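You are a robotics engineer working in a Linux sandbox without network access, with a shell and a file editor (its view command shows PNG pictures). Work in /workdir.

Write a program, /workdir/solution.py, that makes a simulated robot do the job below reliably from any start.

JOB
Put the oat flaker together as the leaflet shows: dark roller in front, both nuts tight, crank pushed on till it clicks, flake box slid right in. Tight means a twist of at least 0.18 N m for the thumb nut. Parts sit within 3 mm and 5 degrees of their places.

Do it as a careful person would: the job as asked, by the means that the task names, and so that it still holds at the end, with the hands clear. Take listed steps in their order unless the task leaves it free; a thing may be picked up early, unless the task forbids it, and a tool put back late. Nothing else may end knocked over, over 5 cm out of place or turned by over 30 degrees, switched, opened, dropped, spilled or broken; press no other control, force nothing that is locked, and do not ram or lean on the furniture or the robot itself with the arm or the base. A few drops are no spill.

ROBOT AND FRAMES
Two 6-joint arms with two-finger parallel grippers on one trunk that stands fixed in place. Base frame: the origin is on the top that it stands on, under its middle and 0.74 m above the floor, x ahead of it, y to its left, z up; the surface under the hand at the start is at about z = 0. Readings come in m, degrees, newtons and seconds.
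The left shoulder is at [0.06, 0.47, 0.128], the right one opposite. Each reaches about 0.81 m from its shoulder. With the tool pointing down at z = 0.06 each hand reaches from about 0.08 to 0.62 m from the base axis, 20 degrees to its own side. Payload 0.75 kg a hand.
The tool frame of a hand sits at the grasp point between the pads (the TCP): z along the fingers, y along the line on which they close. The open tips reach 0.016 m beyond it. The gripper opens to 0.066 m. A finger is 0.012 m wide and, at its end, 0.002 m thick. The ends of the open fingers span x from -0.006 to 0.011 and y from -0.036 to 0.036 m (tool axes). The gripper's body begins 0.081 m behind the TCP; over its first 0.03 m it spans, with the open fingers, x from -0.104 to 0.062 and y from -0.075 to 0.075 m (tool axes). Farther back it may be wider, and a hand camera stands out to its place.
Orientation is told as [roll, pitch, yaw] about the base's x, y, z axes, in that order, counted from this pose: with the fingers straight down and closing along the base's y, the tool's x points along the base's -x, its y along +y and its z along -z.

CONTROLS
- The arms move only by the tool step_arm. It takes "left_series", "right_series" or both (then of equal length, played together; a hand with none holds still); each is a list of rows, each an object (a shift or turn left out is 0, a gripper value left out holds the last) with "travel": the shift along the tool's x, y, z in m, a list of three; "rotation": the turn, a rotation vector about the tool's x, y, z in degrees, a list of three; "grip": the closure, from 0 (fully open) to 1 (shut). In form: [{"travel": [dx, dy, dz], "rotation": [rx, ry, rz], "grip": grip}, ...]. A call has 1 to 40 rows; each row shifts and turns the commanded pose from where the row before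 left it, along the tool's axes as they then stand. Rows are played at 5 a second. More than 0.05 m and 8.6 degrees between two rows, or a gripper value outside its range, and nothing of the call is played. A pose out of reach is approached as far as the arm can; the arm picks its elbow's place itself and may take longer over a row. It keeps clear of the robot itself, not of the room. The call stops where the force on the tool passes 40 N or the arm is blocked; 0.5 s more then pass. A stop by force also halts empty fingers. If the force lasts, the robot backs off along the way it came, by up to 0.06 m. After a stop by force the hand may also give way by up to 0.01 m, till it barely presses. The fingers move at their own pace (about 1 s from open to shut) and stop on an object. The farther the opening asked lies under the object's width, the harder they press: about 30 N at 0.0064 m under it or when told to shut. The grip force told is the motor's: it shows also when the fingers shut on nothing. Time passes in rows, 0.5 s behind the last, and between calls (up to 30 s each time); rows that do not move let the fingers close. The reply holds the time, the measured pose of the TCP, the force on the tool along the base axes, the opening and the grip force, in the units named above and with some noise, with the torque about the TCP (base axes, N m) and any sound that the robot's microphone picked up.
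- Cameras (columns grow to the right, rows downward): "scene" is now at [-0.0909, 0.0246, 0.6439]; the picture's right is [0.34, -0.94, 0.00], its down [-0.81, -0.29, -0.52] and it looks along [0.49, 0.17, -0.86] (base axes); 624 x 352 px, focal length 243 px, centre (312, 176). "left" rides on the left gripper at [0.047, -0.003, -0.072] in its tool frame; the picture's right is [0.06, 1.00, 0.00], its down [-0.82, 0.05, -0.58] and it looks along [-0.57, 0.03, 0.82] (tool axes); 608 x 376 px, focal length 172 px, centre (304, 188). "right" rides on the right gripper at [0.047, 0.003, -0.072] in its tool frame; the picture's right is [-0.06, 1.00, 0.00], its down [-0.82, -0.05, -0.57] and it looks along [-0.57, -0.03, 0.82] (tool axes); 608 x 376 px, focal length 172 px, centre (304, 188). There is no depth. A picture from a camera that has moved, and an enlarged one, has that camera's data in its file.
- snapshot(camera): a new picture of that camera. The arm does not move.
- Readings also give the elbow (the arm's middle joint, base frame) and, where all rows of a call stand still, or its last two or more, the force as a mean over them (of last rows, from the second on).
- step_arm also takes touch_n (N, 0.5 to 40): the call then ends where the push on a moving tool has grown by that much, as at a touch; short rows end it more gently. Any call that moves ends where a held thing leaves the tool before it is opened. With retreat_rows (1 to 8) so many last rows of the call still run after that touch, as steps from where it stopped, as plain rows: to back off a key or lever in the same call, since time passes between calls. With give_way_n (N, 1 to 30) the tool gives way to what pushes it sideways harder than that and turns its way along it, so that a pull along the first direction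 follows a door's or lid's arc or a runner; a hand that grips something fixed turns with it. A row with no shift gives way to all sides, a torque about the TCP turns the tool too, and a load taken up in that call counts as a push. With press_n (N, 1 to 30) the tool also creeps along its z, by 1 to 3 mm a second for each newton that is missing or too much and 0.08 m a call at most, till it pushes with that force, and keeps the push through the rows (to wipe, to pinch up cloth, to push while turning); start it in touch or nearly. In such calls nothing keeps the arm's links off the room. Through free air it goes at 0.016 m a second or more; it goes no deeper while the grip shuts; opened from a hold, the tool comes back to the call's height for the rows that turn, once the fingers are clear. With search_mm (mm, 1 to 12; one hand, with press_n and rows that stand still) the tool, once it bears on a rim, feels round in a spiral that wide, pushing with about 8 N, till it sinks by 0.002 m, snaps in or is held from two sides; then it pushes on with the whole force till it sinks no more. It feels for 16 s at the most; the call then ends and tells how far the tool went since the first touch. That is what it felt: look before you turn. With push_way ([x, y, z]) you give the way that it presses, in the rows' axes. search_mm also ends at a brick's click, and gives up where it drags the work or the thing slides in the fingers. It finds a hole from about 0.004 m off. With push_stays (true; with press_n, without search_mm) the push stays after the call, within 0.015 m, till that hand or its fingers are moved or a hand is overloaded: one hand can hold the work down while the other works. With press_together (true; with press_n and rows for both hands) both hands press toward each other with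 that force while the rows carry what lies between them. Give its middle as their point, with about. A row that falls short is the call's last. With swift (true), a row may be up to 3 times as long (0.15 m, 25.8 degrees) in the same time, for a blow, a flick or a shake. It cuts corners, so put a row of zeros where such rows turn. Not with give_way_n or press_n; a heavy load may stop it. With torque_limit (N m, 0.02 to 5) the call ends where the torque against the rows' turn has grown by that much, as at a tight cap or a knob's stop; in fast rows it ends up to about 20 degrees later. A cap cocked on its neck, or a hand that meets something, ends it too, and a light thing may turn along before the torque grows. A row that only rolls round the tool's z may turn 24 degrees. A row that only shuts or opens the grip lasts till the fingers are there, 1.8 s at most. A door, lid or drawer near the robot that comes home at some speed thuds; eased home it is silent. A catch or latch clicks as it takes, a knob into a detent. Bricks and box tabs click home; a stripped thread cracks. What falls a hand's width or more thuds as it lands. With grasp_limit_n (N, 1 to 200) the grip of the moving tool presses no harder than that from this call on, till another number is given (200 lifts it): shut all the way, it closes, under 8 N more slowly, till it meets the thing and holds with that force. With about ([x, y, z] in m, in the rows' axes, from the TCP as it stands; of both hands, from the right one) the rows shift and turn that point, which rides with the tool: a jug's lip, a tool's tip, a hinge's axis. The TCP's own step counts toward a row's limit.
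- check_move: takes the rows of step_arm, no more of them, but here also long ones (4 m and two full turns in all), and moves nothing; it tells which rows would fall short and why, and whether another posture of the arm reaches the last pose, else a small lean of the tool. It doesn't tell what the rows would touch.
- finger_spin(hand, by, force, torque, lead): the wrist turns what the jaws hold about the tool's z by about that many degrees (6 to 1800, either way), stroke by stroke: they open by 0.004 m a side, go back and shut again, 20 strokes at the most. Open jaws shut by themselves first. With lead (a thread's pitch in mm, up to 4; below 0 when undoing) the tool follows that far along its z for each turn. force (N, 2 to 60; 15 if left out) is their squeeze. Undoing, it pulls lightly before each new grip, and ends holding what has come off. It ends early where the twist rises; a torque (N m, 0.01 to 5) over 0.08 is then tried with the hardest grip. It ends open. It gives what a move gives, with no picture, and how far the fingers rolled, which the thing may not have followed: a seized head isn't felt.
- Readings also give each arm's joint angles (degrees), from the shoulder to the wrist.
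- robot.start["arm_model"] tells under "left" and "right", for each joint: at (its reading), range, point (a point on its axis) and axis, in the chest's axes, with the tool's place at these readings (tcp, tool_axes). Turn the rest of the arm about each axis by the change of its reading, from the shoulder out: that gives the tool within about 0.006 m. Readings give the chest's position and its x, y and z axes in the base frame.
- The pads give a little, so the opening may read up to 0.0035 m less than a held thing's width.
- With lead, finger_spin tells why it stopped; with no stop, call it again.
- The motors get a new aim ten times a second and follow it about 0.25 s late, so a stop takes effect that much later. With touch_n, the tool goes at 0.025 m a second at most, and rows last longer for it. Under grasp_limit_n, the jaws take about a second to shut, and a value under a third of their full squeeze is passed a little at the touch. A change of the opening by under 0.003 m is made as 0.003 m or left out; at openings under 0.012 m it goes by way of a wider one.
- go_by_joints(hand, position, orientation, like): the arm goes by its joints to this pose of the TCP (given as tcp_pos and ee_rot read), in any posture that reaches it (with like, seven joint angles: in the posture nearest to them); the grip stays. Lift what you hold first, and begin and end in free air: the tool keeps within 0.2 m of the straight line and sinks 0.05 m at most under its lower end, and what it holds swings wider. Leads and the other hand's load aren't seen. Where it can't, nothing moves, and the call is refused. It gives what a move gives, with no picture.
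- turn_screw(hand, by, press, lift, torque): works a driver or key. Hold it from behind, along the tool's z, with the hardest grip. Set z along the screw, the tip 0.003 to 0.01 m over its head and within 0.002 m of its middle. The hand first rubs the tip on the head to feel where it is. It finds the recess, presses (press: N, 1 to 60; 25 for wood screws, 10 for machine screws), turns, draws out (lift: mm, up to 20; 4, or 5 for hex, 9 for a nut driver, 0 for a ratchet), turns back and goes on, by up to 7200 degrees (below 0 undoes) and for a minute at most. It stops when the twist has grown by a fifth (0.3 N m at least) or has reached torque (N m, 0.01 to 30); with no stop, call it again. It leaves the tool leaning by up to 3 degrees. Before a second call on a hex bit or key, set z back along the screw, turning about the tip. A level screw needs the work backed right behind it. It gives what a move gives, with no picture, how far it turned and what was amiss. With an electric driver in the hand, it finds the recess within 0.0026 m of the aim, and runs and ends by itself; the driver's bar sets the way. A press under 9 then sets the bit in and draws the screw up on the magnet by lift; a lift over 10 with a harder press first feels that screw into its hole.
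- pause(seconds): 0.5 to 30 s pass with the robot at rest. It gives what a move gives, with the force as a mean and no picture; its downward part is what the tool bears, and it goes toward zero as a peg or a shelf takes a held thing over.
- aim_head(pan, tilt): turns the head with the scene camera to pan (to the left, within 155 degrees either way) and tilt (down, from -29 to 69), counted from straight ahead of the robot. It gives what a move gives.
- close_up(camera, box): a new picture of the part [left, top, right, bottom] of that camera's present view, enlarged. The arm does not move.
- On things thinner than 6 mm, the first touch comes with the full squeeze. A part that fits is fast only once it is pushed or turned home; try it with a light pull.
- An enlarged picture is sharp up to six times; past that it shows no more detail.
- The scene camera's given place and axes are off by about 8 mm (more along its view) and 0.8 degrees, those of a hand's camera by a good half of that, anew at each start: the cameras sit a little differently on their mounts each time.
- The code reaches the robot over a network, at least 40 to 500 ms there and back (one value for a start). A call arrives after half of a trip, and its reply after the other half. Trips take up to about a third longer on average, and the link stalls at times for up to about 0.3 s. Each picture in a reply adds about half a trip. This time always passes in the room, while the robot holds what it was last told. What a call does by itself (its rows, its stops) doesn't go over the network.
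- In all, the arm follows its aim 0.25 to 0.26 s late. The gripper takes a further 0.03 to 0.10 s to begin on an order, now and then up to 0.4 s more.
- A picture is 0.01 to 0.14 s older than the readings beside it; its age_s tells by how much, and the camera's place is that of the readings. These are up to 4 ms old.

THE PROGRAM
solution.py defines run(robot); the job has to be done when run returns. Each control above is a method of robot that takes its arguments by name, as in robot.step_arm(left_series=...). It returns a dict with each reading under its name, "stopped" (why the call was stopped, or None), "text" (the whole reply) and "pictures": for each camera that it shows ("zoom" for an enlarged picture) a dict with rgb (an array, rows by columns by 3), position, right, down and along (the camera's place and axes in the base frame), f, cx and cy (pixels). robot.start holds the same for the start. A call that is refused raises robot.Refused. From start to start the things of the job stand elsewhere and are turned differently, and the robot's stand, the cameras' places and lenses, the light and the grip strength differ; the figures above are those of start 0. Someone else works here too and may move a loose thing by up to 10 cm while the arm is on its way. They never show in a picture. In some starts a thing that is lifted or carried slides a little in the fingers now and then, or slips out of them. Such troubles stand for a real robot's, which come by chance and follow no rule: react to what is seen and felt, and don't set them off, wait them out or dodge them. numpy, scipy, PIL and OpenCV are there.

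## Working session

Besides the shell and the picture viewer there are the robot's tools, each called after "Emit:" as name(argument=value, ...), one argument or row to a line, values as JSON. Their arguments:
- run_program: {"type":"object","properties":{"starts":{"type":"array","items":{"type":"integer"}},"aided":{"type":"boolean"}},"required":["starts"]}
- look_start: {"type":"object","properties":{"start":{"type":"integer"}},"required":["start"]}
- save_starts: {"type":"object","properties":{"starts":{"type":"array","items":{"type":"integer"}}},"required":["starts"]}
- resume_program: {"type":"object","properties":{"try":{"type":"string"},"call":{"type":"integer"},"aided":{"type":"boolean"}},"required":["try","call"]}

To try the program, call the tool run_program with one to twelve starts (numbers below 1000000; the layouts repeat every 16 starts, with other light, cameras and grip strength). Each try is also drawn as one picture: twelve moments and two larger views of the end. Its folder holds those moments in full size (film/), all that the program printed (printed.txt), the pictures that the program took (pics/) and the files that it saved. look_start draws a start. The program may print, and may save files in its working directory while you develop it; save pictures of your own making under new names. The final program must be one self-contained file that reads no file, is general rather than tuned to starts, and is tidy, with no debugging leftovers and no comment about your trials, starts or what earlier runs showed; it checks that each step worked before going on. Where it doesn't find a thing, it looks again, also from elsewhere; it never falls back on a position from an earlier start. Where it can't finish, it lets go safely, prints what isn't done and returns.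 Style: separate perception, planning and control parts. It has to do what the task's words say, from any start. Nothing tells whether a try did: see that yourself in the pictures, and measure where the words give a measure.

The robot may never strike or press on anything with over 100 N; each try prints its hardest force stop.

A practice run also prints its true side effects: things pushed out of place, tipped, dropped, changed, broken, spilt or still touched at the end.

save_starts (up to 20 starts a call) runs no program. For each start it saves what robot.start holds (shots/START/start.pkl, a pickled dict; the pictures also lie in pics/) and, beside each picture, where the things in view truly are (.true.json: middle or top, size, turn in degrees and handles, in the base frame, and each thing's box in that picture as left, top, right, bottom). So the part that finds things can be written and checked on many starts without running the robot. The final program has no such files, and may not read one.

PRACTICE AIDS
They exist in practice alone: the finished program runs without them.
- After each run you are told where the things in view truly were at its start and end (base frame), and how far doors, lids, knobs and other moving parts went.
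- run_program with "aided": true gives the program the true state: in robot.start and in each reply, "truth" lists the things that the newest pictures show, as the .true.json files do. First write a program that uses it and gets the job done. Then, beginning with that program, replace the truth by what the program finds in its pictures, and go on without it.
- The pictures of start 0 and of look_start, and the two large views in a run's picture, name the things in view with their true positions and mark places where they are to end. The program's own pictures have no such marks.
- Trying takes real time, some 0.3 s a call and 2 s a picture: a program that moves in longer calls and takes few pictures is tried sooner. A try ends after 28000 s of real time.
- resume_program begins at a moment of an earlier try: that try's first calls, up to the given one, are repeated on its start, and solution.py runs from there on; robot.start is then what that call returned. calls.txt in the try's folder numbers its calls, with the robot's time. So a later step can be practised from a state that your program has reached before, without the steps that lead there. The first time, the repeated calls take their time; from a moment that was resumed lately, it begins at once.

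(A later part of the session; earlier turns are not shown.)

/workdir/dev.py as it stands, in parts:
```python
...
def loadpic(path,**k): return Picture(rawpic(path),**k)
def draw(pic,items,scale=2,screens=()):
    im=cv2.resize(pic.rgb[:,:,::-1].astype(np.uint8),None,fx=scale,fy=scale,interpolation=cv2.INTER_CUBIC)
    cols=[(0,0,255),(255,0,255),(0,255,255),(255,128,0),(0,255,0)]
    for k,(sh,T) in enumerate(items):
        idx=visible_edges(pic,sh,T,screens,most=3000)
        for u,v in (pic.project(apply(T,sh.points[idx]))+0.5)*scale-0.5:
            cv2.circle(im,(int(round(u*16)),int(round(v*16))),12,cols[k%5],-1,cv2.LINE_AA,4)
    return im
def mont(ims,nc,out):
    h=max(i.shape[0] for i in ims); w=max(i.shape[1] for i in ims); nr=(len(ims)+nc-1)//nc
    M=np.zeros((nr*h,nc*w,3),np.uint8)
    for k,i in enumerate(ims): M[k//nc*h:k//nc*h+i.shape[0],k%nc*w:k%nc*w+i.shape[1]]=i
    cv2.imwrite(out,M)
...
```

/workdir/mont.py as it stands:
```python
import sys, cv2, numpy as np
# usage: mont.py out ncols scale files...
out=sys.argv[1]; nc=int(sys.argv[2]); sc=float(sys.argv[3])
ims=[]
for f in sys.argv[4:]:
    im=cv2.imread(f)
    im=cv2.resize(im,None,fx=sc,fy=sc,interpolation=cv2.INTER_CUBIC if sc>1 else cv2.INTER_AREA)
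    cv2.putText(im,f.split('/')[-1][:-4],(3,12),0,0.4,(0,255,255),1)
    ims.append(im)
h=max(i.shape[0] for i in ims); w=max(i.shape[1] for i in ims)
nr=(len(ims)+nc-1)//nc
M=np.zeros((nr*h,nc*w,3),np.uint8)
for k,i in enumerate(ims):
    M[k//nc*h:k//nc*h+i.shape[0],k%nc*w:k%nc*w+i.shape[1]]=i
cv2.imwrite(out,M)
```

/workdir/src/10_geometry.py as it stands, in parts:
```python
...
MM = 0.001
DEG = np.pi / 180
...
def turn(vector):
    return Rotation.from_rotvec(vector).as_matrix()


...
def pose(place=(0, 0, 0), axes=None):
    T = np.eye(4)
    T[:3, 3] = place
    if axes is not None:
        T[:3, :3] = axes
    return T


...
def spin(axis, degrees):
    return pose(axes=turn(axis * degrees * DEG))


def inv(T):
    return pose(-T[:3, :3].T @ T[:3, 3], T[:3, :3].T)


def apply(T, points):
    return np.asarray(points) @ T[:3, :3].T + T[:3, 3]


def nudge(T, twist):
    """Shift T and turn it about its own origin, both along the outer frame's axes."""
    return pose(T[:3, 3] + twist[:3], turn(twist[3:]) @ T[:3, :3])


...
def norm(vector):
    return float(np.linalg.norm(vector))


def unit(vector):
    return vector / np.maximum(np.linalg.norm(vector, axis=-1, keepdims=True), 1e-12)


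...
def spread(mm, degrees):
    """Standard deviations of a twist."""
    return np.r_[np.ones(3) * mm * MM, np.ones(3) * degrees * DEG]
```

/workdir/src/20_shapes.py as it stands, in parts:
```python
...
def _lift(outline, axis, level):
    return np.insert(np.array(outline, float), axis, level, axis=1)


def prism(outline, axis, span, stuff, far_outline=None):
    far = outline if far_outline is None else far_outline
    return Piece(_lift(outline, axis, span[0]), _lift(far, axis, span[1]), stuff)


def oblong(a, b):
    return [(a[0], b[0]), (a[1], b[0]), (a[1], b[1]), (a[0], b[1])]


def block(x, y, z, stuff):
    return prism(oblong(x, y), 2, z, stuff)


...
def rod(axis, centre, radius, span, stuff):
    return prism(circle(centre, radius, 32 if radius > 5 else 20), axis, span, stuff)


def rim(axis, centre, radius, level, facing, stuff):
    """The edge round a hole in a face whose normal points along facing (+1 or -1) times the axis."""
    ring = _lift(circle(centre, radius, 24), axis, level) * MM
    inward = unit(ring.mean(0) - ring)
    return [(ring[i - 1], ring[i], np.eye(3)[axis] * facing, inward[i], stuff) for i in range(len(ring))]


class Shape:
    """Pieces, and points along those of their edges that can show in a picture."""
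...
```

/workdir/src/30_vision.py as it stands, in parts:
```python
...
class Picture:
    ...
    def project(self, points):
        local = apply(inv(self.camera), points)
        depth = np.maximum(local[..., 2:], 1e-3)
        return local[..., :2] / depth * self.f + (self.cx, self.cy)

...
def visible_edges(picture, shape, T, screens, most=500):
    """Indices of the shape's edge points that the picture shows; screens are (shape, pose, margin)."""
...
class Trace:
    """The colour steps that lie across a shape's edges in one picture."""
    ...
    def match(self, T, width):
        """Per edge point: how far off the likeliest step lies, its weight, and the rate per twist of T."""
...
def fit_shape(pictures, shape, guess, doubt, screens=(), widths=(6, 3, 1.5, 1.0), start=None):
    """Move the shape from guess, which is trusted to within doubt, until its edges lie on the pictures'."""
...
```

```bash
cd /workdir; R=$(ls -d runs/* | tail -1); cat $R/printed.txt | head -30; ls $R/pics/*.png | xargs -n1 basename | tr '\n' ' '
```

```text
right [ 0.2  -0.25  0.2 ] [   0.1   -1.4   -0.2 | -0.60 -0.10 -0.10] [1.5, 1.4, 2.2]
0.0329
0.013
0.0
0.0655
right [ 0.2  -0.25  0.2 ] [  -0.1   -2.6   -1.2 | -0.28 -0.28  0.10] [0.1, -3.4, -1.8]
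right [ 0.2  -0.25  0.2 ] [  -2.2   -1.7   -2.0 | -0.42 -0.71 -0.10] [-3.2, -1.1, -1.4]
right [ 0.12 -0.22  0.15] [   1.0   -0.4    2.6 |  0.30 -0.70 -0.10] [0.3, 1.2, 2.1]
right [ 0.092 -0.21   0.07 ] [   2.7   -0.2    2.9 |  0.30 -0.80 -0.10] [0.5, -0.1, 1.7]
right [ 0.12 -0.19  0.12] [   0.1   -3.1   -3.2 | -0.80 -0.70  0.30] [-1.0, -1.5, -1.7]
right [ 0.09 -0.2   0.07] [   2.1   -2.0   -4.1 | -1.21 -0.71  0.50] [2.1, 4.0, -0.5]
right [ 0.12 -0.21  0.12] [   1.1   -2.8   -2.5 | -0.20 -0.60 -0.30] [-0.2, -2.6, -1.9]
right [ 0.25 -0.21  0.05] [  -1.3   -3.4    1.5 | -0.60 -0.30  0.10] [-1.7, -1.6, 0.1]
right [ 0.3  -0.2   0.09] [  -1.2   -1.8    0.1 | -0.14 -0.38 -0.10] [-2.3, -3.0, -0.8]
right [ 0.42 -0.2   0.16] [  -1.9   -0.9    0.4 | -0.50 -0.20  0.20] [-3.6, -3.8, -1.7]
right [ 0.45 -0.16  0.14] [   0.1   -1.9    0.1 | -0.40 -0.10 -0.30] [-4.5, -3.6, -0.8]
right [ 0.3  -0.2   0.27] [   4.1    3.0   -5.8 | -1.00  0.20 -0.00] [2.9, 2.5, 1.6]
right [ 0.265 -0.02   0.22 ] [   0.0   -1.6   -1.2 | -0.60 -0.50  0.00] [-2.8, -6.4, -2.1]
right [ 0.265 -0.02   0.22 ] [   0.4    1.8  -15.5 | -2.20  0.29 -0.30] [1.6, 6.0, 0.8]
right [ 0.265 -0.044  0.22 ] [  -0.1   -2.0   -0.8 | -0.35 -0.35  0.00] [-3.1, -5.8, -2.8]
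right [ 0.29  -0.044  0.22 ] [  -1.0   -0.3    0.1 | -0.60 -0.40  0.50] [-3.3, -5.1, -2.9]
right [ 0.2   -0.044  0.22 ] [   3.8    1.7  -15.1 | -2.30  0.10  0.20] [2.3, 5.9, 2.5]
right [ 0.29  -0.044  0.22 ] [  -1.8   -1.7   -1.4 | -0.49 -0.50  0.40] [-3.5, -4.6, -3.3]
right [ 0.265 -0.07   0.22 ] [   2.8    1.7  -13.4 | -2.02  0.18  0.19] [2.6, 4.5, 2.0]
   !! right hand out of reach, approached as far as the arm can: row 8 (row 8: joint 5 at its end (1 is at the shoulder); short by 0.004 m and 6.0 degrees)
right [ 0.265 -0.07   0.25 ] [   0.1   -2.9   -6.1 |  2.11 -3.13 -8.04] [-3.3, -7.3, -3.5]
right [ 0.265 -0.07   0.25 ] [   1.6    0.2  -19.8 |  0.18 -2.22 -7.61] [3.5, 6.1, 2.2]
right [ 0.34 -0.3   0.25] [ -30.6   -7.8  -16.7 |  1.89 -1.73 -7.73] [2.9, 2.2, 1.7]
right [ 0.15 -0.25  0.1 ] [ -13.5   22.0  -14.4 |  2.61 -3.08 -7.57] [0.8, -0.9, 3.0]
right [ 0.3  -0.4   0.29] [ -49.4   -7.0  -21.2 |  2.64 -2.67 -7.24] [-3.0, -0.8, -3.1]
000_left.png 000_right.png 000_scene.png 002_right.png 003_scene.png 004_zoom.png 006_right.png 008_right.png 010_right.png 014_right.png 015_scene.png 016_zoom.png 018_right.png 019_scene.png 020_zoom.png 023_right.png 024_zoom.png 028_right.png 029_zoom.png 033_right.png 034_zoom.png 035_right.png 036_zoom.png 039_right.png 040_zoom.png 042_right.png 045_right.png 047_right.png 049_right.png 052_right.png 054_right.png 056_right.png 059_right.png 061_right.png 063_right.png 066_right.png 068_right.png 071_right.png 073_right.png 077_left.png 079_left.png 082_left.png 084_left.png 087_left.png 088_left.png 089_zoom.png 091_left.png 094_left.png 096_left.png 098_left.png 101_left.png 103_left.png 105_left.png 108_scene.png 109_zoom.png 110_scene.png 111_zoom.png 
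```

```bash
cd /workdir; P=runs/006_start9/pics; python3 mont.py tmp/a.png 2 1 $P/002_right.png $P/006_right.png $P/008_right.png $P/010_right.png $P/004_zoom.png $P/016_zoom.png $P/020_zoom.png $P/111_zoom.png;  python3 mont.py tmp/b.png 2 1 $P/024_zoom.png $P/029_zoom.png $P/034_zoom.png $P/036_zoom.png $P/040_zoom.png $P/042_right.png $P/045_right.png $P/079_left.png $P/082_left.png $P/089_zoom.png
```

```text
(no output)
```

View /workdir/tmp/a.png

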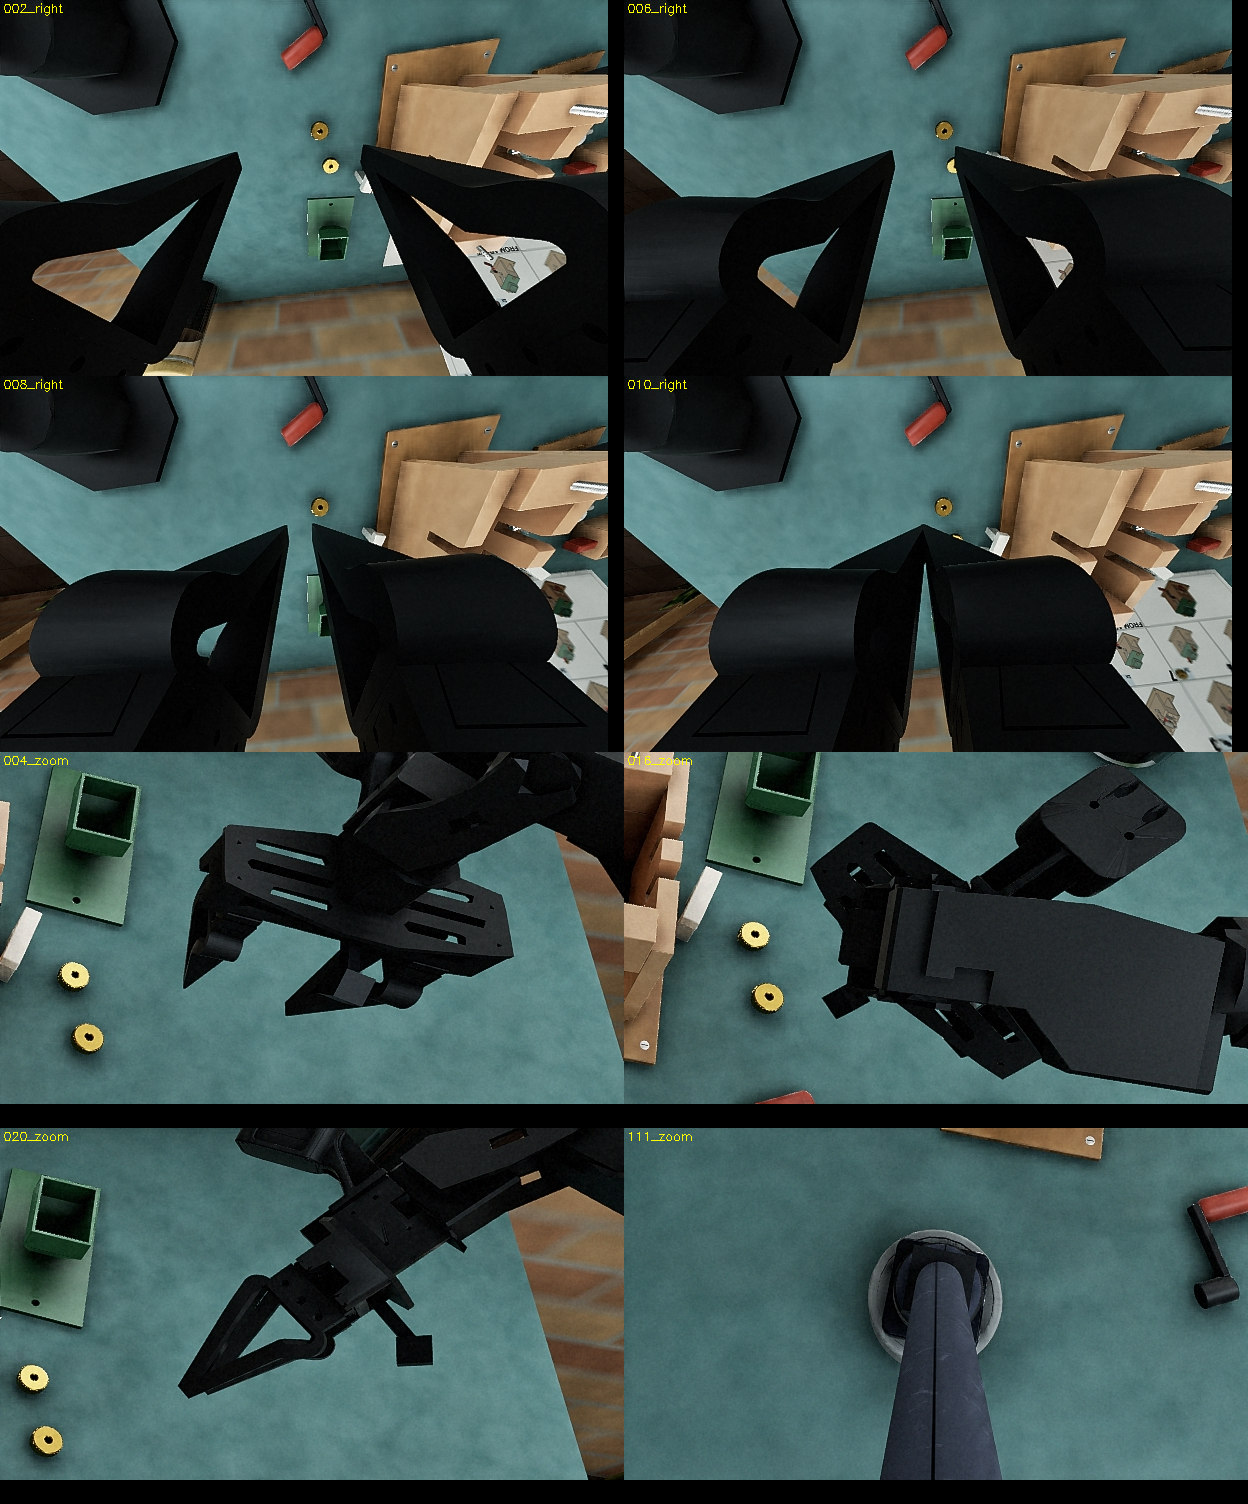

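View /workdir/tmp/b.png

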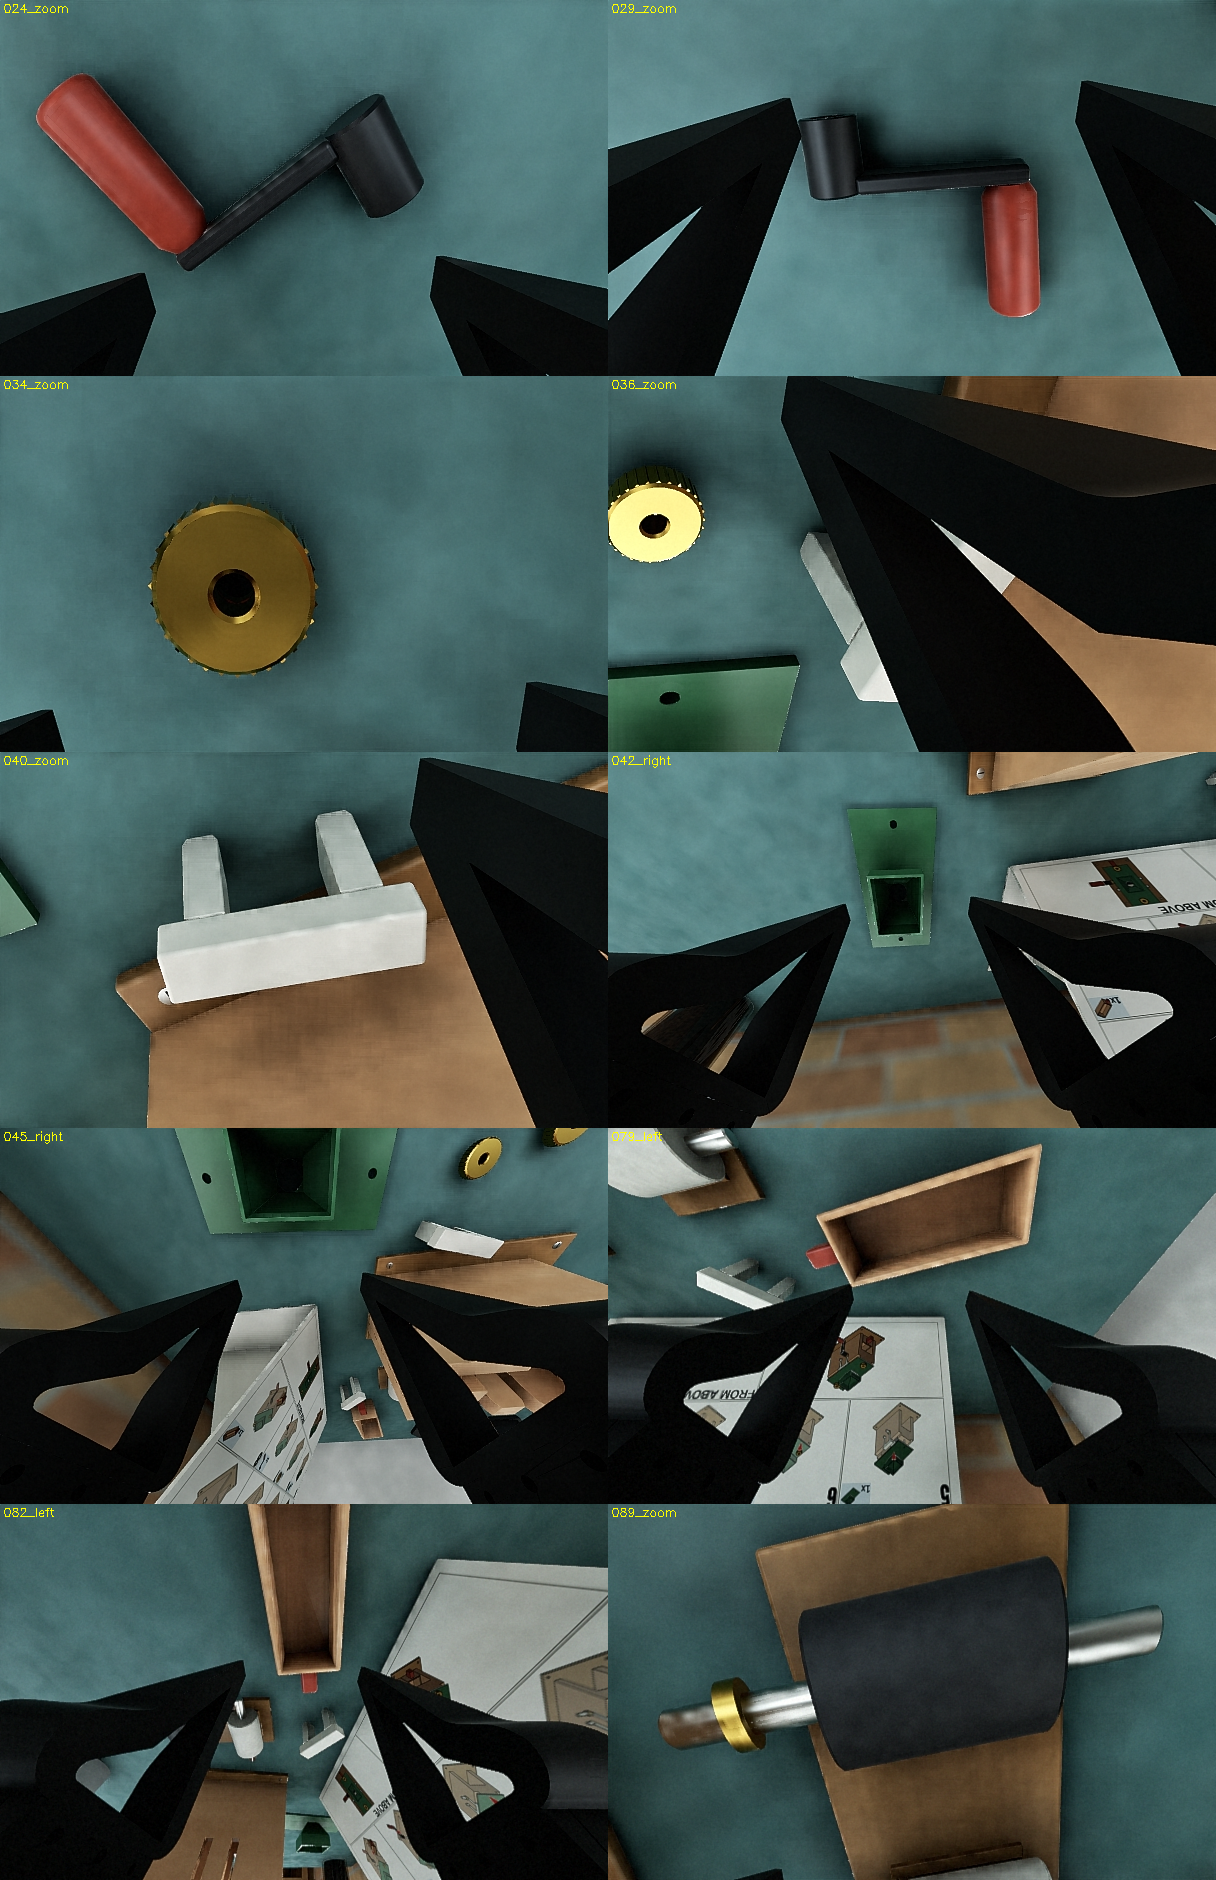

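```bash
cd /workdir; cat > dimfit.py <<'EOF'
from dev import *
def edges_of(pr):
    pieces,rims=pr
    E=[e for p in pieces for e in p.edges]+list(rims)
    return np.array([e[0] for e in E]),np.array([e[1] for e in E])
def dimfit(make,P,free,views,iters=(3,2,1.5,1,1,1),screens=None,verbose=True):
    """views: list of [pic,T]"""
    P=dict(P)
    for width in iters:
        pr=make(**P); sh=Shape(*pr,spacing=0.7); A,B=edges_of(pr)
        D=B-A; L2=(D*D).sum(1)
        ei=np.zeros(len(sh.points),int); fr=np.zeros(len(sh.points))
        for i,p in enumerate(sh.points):
            t=np.clip(((p-A)*D).sum(1)/L2,0,1); d=np.linalg.norm(A+t[:,None]*D-p,axis=1); ei[i]=d.argmin(); fr[i]=t[ei[i]]
        dP=[]
        for k in free:
            A2,B2=edges_of(make(**{**P,k:P[k]+0.01})); dP.append((A2[ei]+fr[:,None]*(B2-A2)[ei]-sh.points)/0.01)
        dP=np.array(dP)
        n=len(free); H=np.zeros((n+6*len(views),)*2); g=np.zeros(len(H)); sup=[]
        for vi,v in enumerate(views):
            pic=v[0]; scr=v[2] if len(v)>2 else []
            v[1]=fit_shape([pic],sh,v[1],spread(5,5),scr,widths=(width,)).pose
            idx=visible_edges(pic,sh,v[1],scr); tr=Trace(pic,sh,v[1],scr,int(2.5*width+2))
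            miss,w,rate=tr.match(v[1],width); sup.append(round(np.mean((w>0)&(abs(miss)<1.5)),2))
            J=np.zeros((len(idx),len(H))); J[:,n+6*vi:n+6*vi+6]=rate
            for k in range(n): J[:,k]=((dP[k][idx]@v[1][:3,:3].T)*rate[:,:3]).sum(1)
            H+=J.T@(J*w[:,None]); g+=J.T@(w*miss)
        H+=np.diag(np.r_[np.ones(n)*1,np.tile(1/spread(5,3)**2,len(views))])
        x=np.linalg.solve(H,g)
        for k,name in enumerate(free): P[name]+=x[k]
        for vi,v in enumerate(views): v[1]=nudge(v[1],x[n+6*vi:n+6*vi+6])
    sd=np.sqrt(np.diag(np.linalg.inv(H)))
    if verbose: print(' '.join('%s=%.2f(%.2f)'%(k,P[k],sd[i]) for i,k in enumerate(free)),sup)
    return P,Shape(*make(**P))
def pnp(pic,pts,guess):
    pts=np.array(pts,float)
    r=least_squares(lambda x:np.r_[(pic.project(apply(nudge(guess,x),pts[:,:3]*MM))-pts[:,3:]).ravel(),x/spread(30,8)],np.zeros(6))
    return nudge(guess,r.x)
def m_roller(r=18,h=29,s=5,a=56,b=73,cr=8,c0=50,c1=56):
    return [rod(1,(0,0),r,(-h,h),'black'),rod(1,(0,0),s,(-b,a),'steel'),rod(1,(0,0),cr,(-c1,-c0),'brass')],[]
def m_keeper(L=30,W=8,H=48,h=36,S=18.5,lx=5,ly=7,ch=4,cx=1.5,cy=1.5):
    ps=[block((-L,L),(-W,W),(h,H),'white')]
    for s in (-S,S):
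        ps+=[block((s-lx,s+lx),(-ly,ly),(ch,h),'white'),prism(oblong((s-lx+cx,s+lx-cx),(-ly+cy,ly-cy)),2,(0,ch),'white',oblong((s-lx,s+lx),(-ly,ly)))]
    return ps,[]
def m_hopper(L=90,W=47,t=4,H=56,a=36,b=27,a0=32,b0=24,w=3,hx=76.5,hr=4):
    ps=[block((-L,L),(-W,W),(0,t),'green'),prism(oblong((-a0,a0),(-b0,b0)),2,(t,H),'green',oblong((-a,a),(-b,b)))]
    ring=_lift(oblong((w-a,a-w),(w-b,b-w)),2,H)*MM
    inner=[(ring[i-1],ring[i],Z,unit(ring.mean(0)-(ring[i]+ring[i-1])/2),'green') for i in range(4)]
    return ps,rim(2,(hx,0),hr,t,1,'green')+rim(2,(-hx,0),hr,t,1,'green')+inner
def m_box(L=75,W=29,H=44,w=4,kl=103,kw=8,k0=10,k1=30):
    ps=[block((-L,L),(-W,W),(0,H),'wood'),block((-kl,-L),(-kw,kw),(k0,k1),'red')]
    ring=_lift(oblong((w-L,L-w),(w-W,W-w)),2,H)*MM
    return ps,[(ring[i-1],ring[i],Z,unit(ring.mean(0)-(ring[i]+ring[i-1])/2),'wood') for i in range(4)]
def m_nut(r=12.5,H=14,hr=3.3):
    return [rod(2,(0,0),r,(0,H),'brass')],rim(2,(0,0),hr,H,1,'brass')
def m_crank(r=10,l=24,a0=18,a1=24,aw=7,al=69,R=62,hr=10,h1=72):
    return [rod(1,(0,0),r,(-l,0),'black'),block((0,al),(-a1,-a0),(-aw,aw),'black'),rod(1,(R,0),hr,(-h1,-a1),'red')],[]
EOF
cat > t2.py <<'EOF'
from dimfit import *
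P6='runs/006_start9/pics/'; P3='runs/003_start9/pics/'
def V(f,pts,g):
    p=loadpic(f+'.png'); return [p,pnp(p,pts,g)]
def at(x,y,z,yaw): return pose([x,y,z],turn(Z*yaw*DEG))
out=[]
def show(sh,views,crop=None):
    for v in views: out.append(draw(v[0],[(sh,v[1])],1))
g=at(.215,.136,.026,9)
views=[V(P6+'089_zoom',[(0,56,0,553,126),(0,-73,0,57,226),(0,-53,0,131,211),(0,0,0,320,162)],g),V(P3+'012_zoom',[(0,56,0,175,234),(0,-73,0,446,244),(0,0,0,292,238)],g)]
P,sh=dimfit(m_roller,dict(r=18,h=29,s=4.5,a=56,b=73,cr=8,c0=50,c1=56),['r','h','s','cr','c0','c1'],views); show(sh,views)
g=at(.296,-.139,0,163)
views=[V(P6+'040_zoom',[(-30,-8,48,173,251),(30,-8,48,425,211),(30,8,48,426,156),(-30,8,48,158,201),(-18.5,6,0,199,85),(18.5,6,0,332,61)],g),V(P3+'013_zoom',[(30,8,48,506,109),(30,-8,48,486,123),(-30,-8,48,557,186),(-30,8,48,578,171)],at(.383,.165,0,54)@spin(Z,0))]
views[1]=V(P3+'013_zoom',[(30,-8,48,506,109),(30,8,48,486,123),(-30,8,48,557,186),(-30,-8,48,578,171)],at(.383,.165,0,54))
P,sh=dimfit(m_keeper,dict(L=30,W=8,H=48,h=36,S=18.5,lx=5,ly=7,ch=4,cx=1.5,cy=1.5),['W','h','S','lx','ly','ch','cx','cy'],views); show(sh,views)
g=at(.451,-.207,0,-6)
views=[V(P6+'042_right',[(-90,47,4,328,57),(-90,-47,4,240,57),(90,47,4,322,193),(90,-47,4,264,195),(-76.5,0,4,285,72)],g),V(P3+'014_zoom',[(-90,47,4,184,310),(90,47,4,236,58),(-76.5,0,4,280,312)],g),V(P6+'045_right',[(-90,47,4,379,101),(90,47,4,210,105),(-76.5,0,4,373,46),(76.5,0,4,207,50)],g),V(P6+'051_right',[(0,0,0,0,0)],g) if 0 else V('runs/004_start9/pics/051_right',[(-90,47,4,223,97),(-90,-47,4,207,17),(90,-47,4,59,16),(90,47,4,114,99),(-76.5,0,4,204,61)],g)]
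P,sh=dimfit(m_hopper,dict(L=90,W=47,t=4,H=56,a=36,b=27,a0=34,b0=24,w=3,hx=76.5,hr=4),['t','a','b','a0','b0','w','hx','hr','H','W'],views,iters=(4,3,3,2,2,1.5,1,1)); show(sh,views)
mont(out,2,'tmp/a.png'); out=[]
g=at(.332,.33,0,104)
views=[V(P6+'079_left',[(75,29,44,433,16),(75,-29,44,420,116),(-75,-29,44,243,159),(-75,29,44,208,90)],g),V(P3+'013_zoom',[(75,29,44,75,219),(75,-29,44,87,139),(-75,-29,44,358,131),(-75,29,44,355,214)],g),V(P3+'008_zoom',[(-75,-29,44,236,219),(-75,29,44,229,314),(-103,0,30,287,278)],g)]
P,sh=dimfit(m_box,dict(L=75,W=29,H=44,w=4,kl=103,kw=9,k0=10,k1=30),['L','w','kl','kw','k0','k1','H'],views,iters=(5,4,3,3,2,2,1.5,1,1)); show(sh,views)
views=[V(P6+'034_zoom',[(0,0,14,234,219),(12.5,0,14,234,299),(0,12.5,14,316,217)],at(.225,-.212,0,0))]
P,sh=dimfit(m_nut,dict(r=12.5,H=14,hr=3.3),['hr'],views); show(sh,views)
g=at(.05,-.21,.01,27)
views=[V(P6+'024_zoom',[(0,0,0,398,200),(0,-24,0,356,118),(62,-72,0,58,93),(69,-21,0,184,263)],g),V(P6+'029_zoom',[(0,0,0,219,116),(0,-24,0,223,195),(62,-72,0,407,311),(69,-21,0,420,172)],g),V(P3+'015_zoom',[(0,0,0,275,305),(0,-24,0,342,291),(62,-72,0,390,103),(69,-21,0,260,124)],g)]
P,sh=dimfit(m_crank,dict(r=10,l=24,a0=18,a1=24,aw=7,al=69,R=62,hr=10,h1=72),['r','l','a0','a1','aw','al','hr','h1'],views,iters=(8,6,5,4,3,3,2,2,1.5,1,1)); show(sh,views)
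mont(out,2,'tmp/b.png')
EOF
python3 t2.py
```

```text
r=18.08(0.03) h=28.92(0.04) s=4.44(0.03) cr=8.29(0.05) c0=49.93(0.07) c1=55.70(0.08) [np.float64(0.9), np.float64(0.9)]
W=8.05(0.03) h=37.29(0.08) S=18.62(0.03) lx=4.99(0.02) ly=8.04(0.07) ch=3.50(0.40) cx=1.21(0.14) cy=0.08(0.15) [np.float64(0.98), np.float64(0.97)]Traceback (most recent call last):
  File "/workdir/t2.py", line 18, in <module>
    P,sh=dimfit(m_hopper,dict(L=90,W=47,t=4,H=56,a=36,b=27,a0=34,b0=24,w=3,hx=76.5,hr=4),['t','a','b','a0','b0','w','hx','hr','H','W'],views,iters=(4,3,3,2,2,1.5,1,1)); show(sh,views)
         ~~~~~~^^^^^^^^^^^^^^^^^^^^^^^^^^^^^^^^^^^^^^^^^^^^^^^^^^^^^^^^^^^^^^^^^^^^^^^^^^^^^^^^^^^^^^^^^^^^^^^^^^^^^^^^^^^^^^^^^^^^^^^^^^^^^^^^^^^^^^^^^^^^^^^^^^^^^^^^
  File "/workdir/dimfit.py", line 10, in dimfit
    pr=make(**P); sh=Shape(*pr,spacing=0.7); A,B=edges_of(pr)
  File "/workdir/dimfit.py", line 48, in m_hopper
    ring=_lift(oblong((w-a,a-w),(w-b,b-w)),2,H)*MM
         ^^^^^
NameError: name '_lift' is not defined. Did you mean: 'shift'?
```

View /workdir/tmp/a.png

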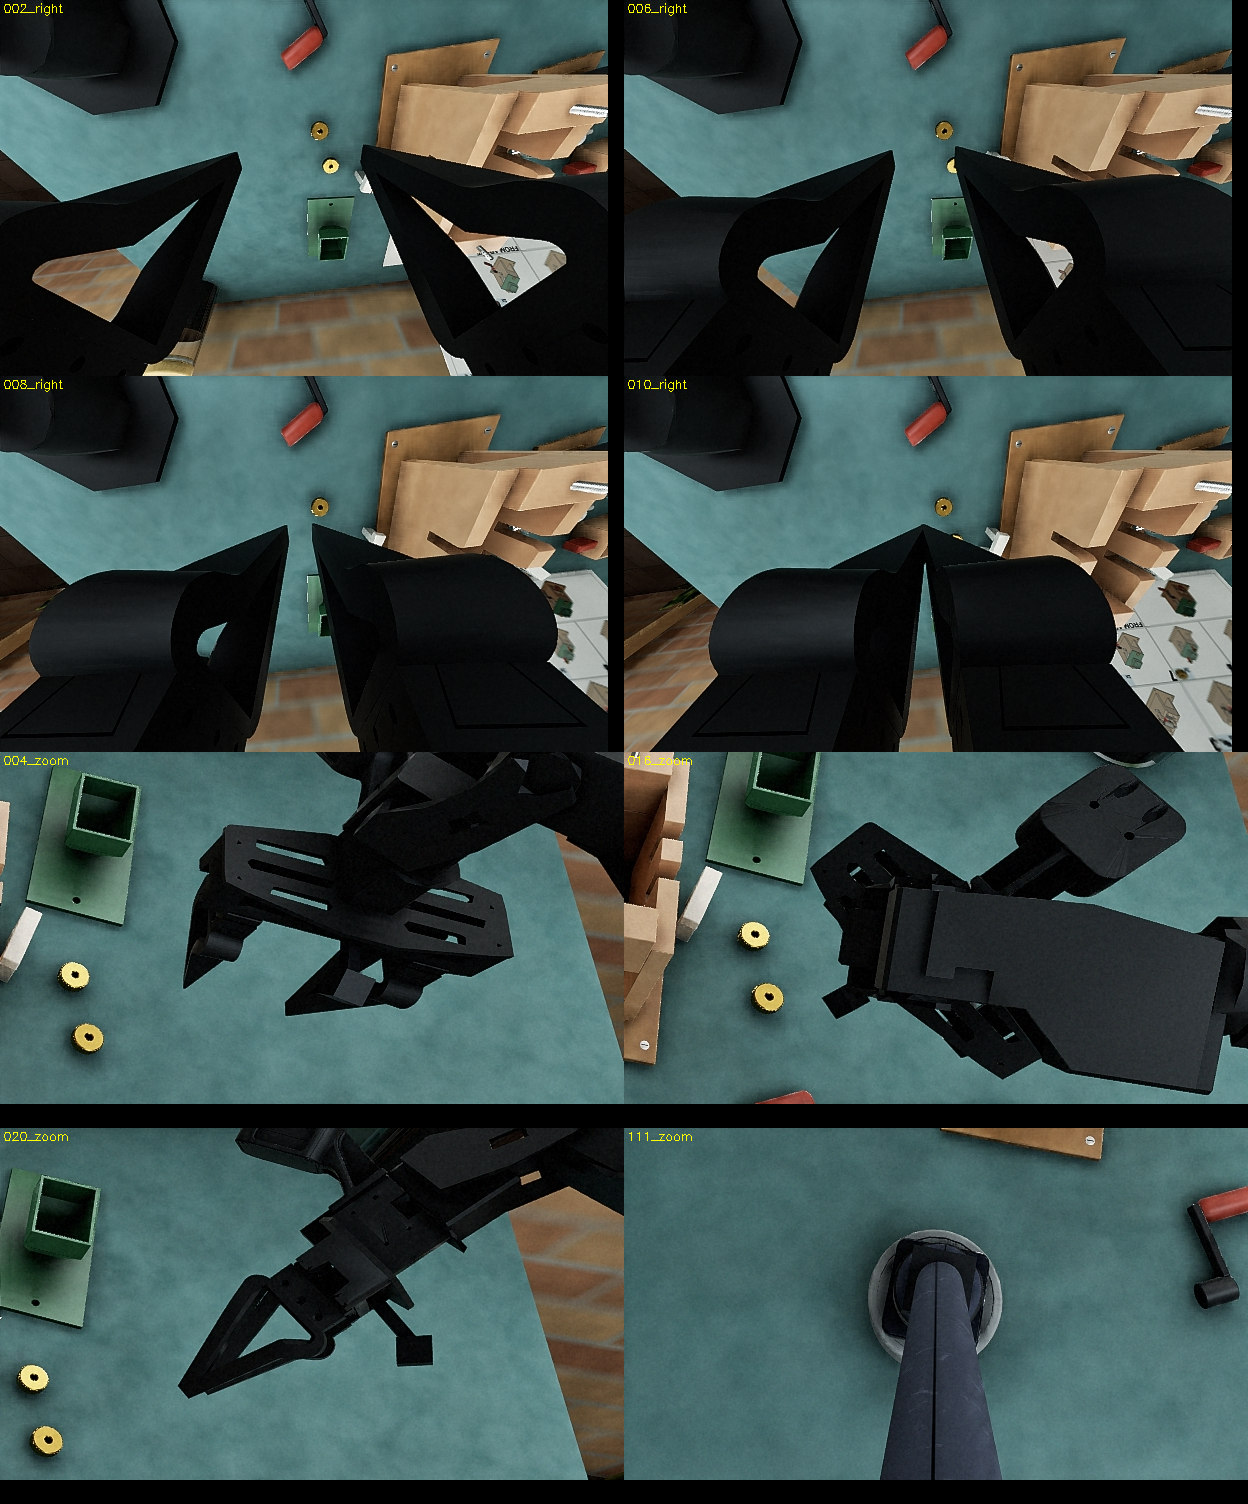

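View /workdir/tmp/b.png

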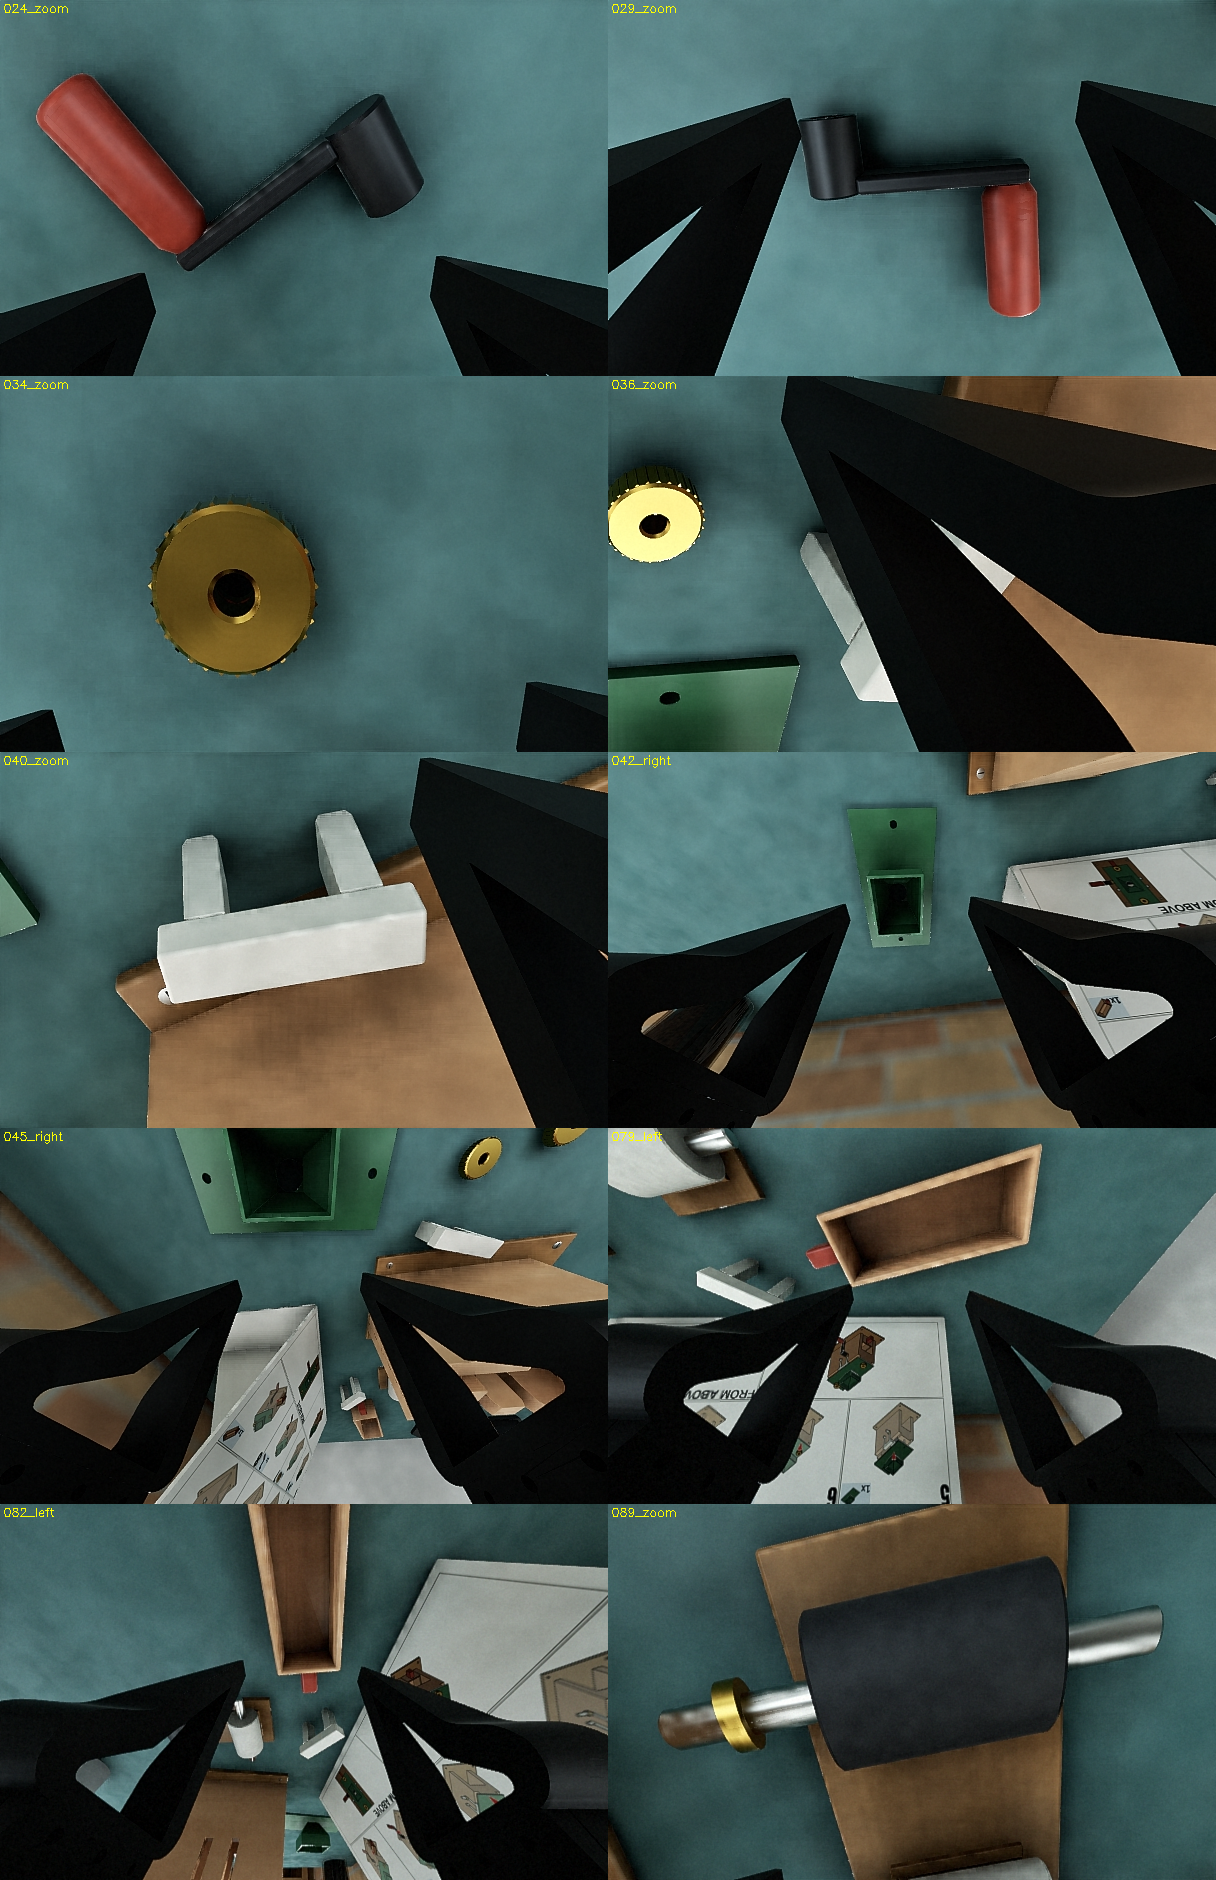

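```bash
cd /workdir; sed -i 's/_lift(/at_level(/g' src/20_shapes.py dimfit.py; python3 t2.py 2>&1 | sed 's/np.float64//g'; python3 mont.py tmp/c.png 2 0.62 tmp/a.png tmp/b.png
```

```text
r=18.08(0.03) h=28.92(0.04) s=4.44(0.03) cr=8.29(0.05) c0=49.93(0.07) c1=55.70(0.08) [(0.9), (0.9)]
W=8.05(0.03) h=37.29(0.08) S=18.62(0.03) lx=4.99(0.02) ly=8.04(0.07) ch=3.50(0.40) cx=1.21(0.14) cy=0.08(0.15) [(0.98), (0.97)]
t=4.06(0.17) a=35.99(0.06) b=27.98(0.05) a0=36.63(0.45) b0=24.51(0.20) w=3.05(0.04) hx=75.96(0.14) hr=3.44(0.09) H=55.59(0.25) W=46.88(0.07) [(0.95), (0.96), (0.99), (0.94)]
L=75.22(0.11) w=4.78(0.03) kl=103.29(0.16) kw=7.80(0.06) k0=15.73(0.24) k1=34.58(0.20) H=43.15(0.19) [(0.99), (0.95), (0.91)]
hr=3.22(0.04) [(0.85)]
r=9.72(0.03) l=27.57(0.07) a0=22.37(0.07) a1=27.18(0.07) aw=6.68(0.08) al=68.43(0.09) hr=10.12(0.02) h1=76.82(0.12) [(0.87), (0.87), (0.97)]
```

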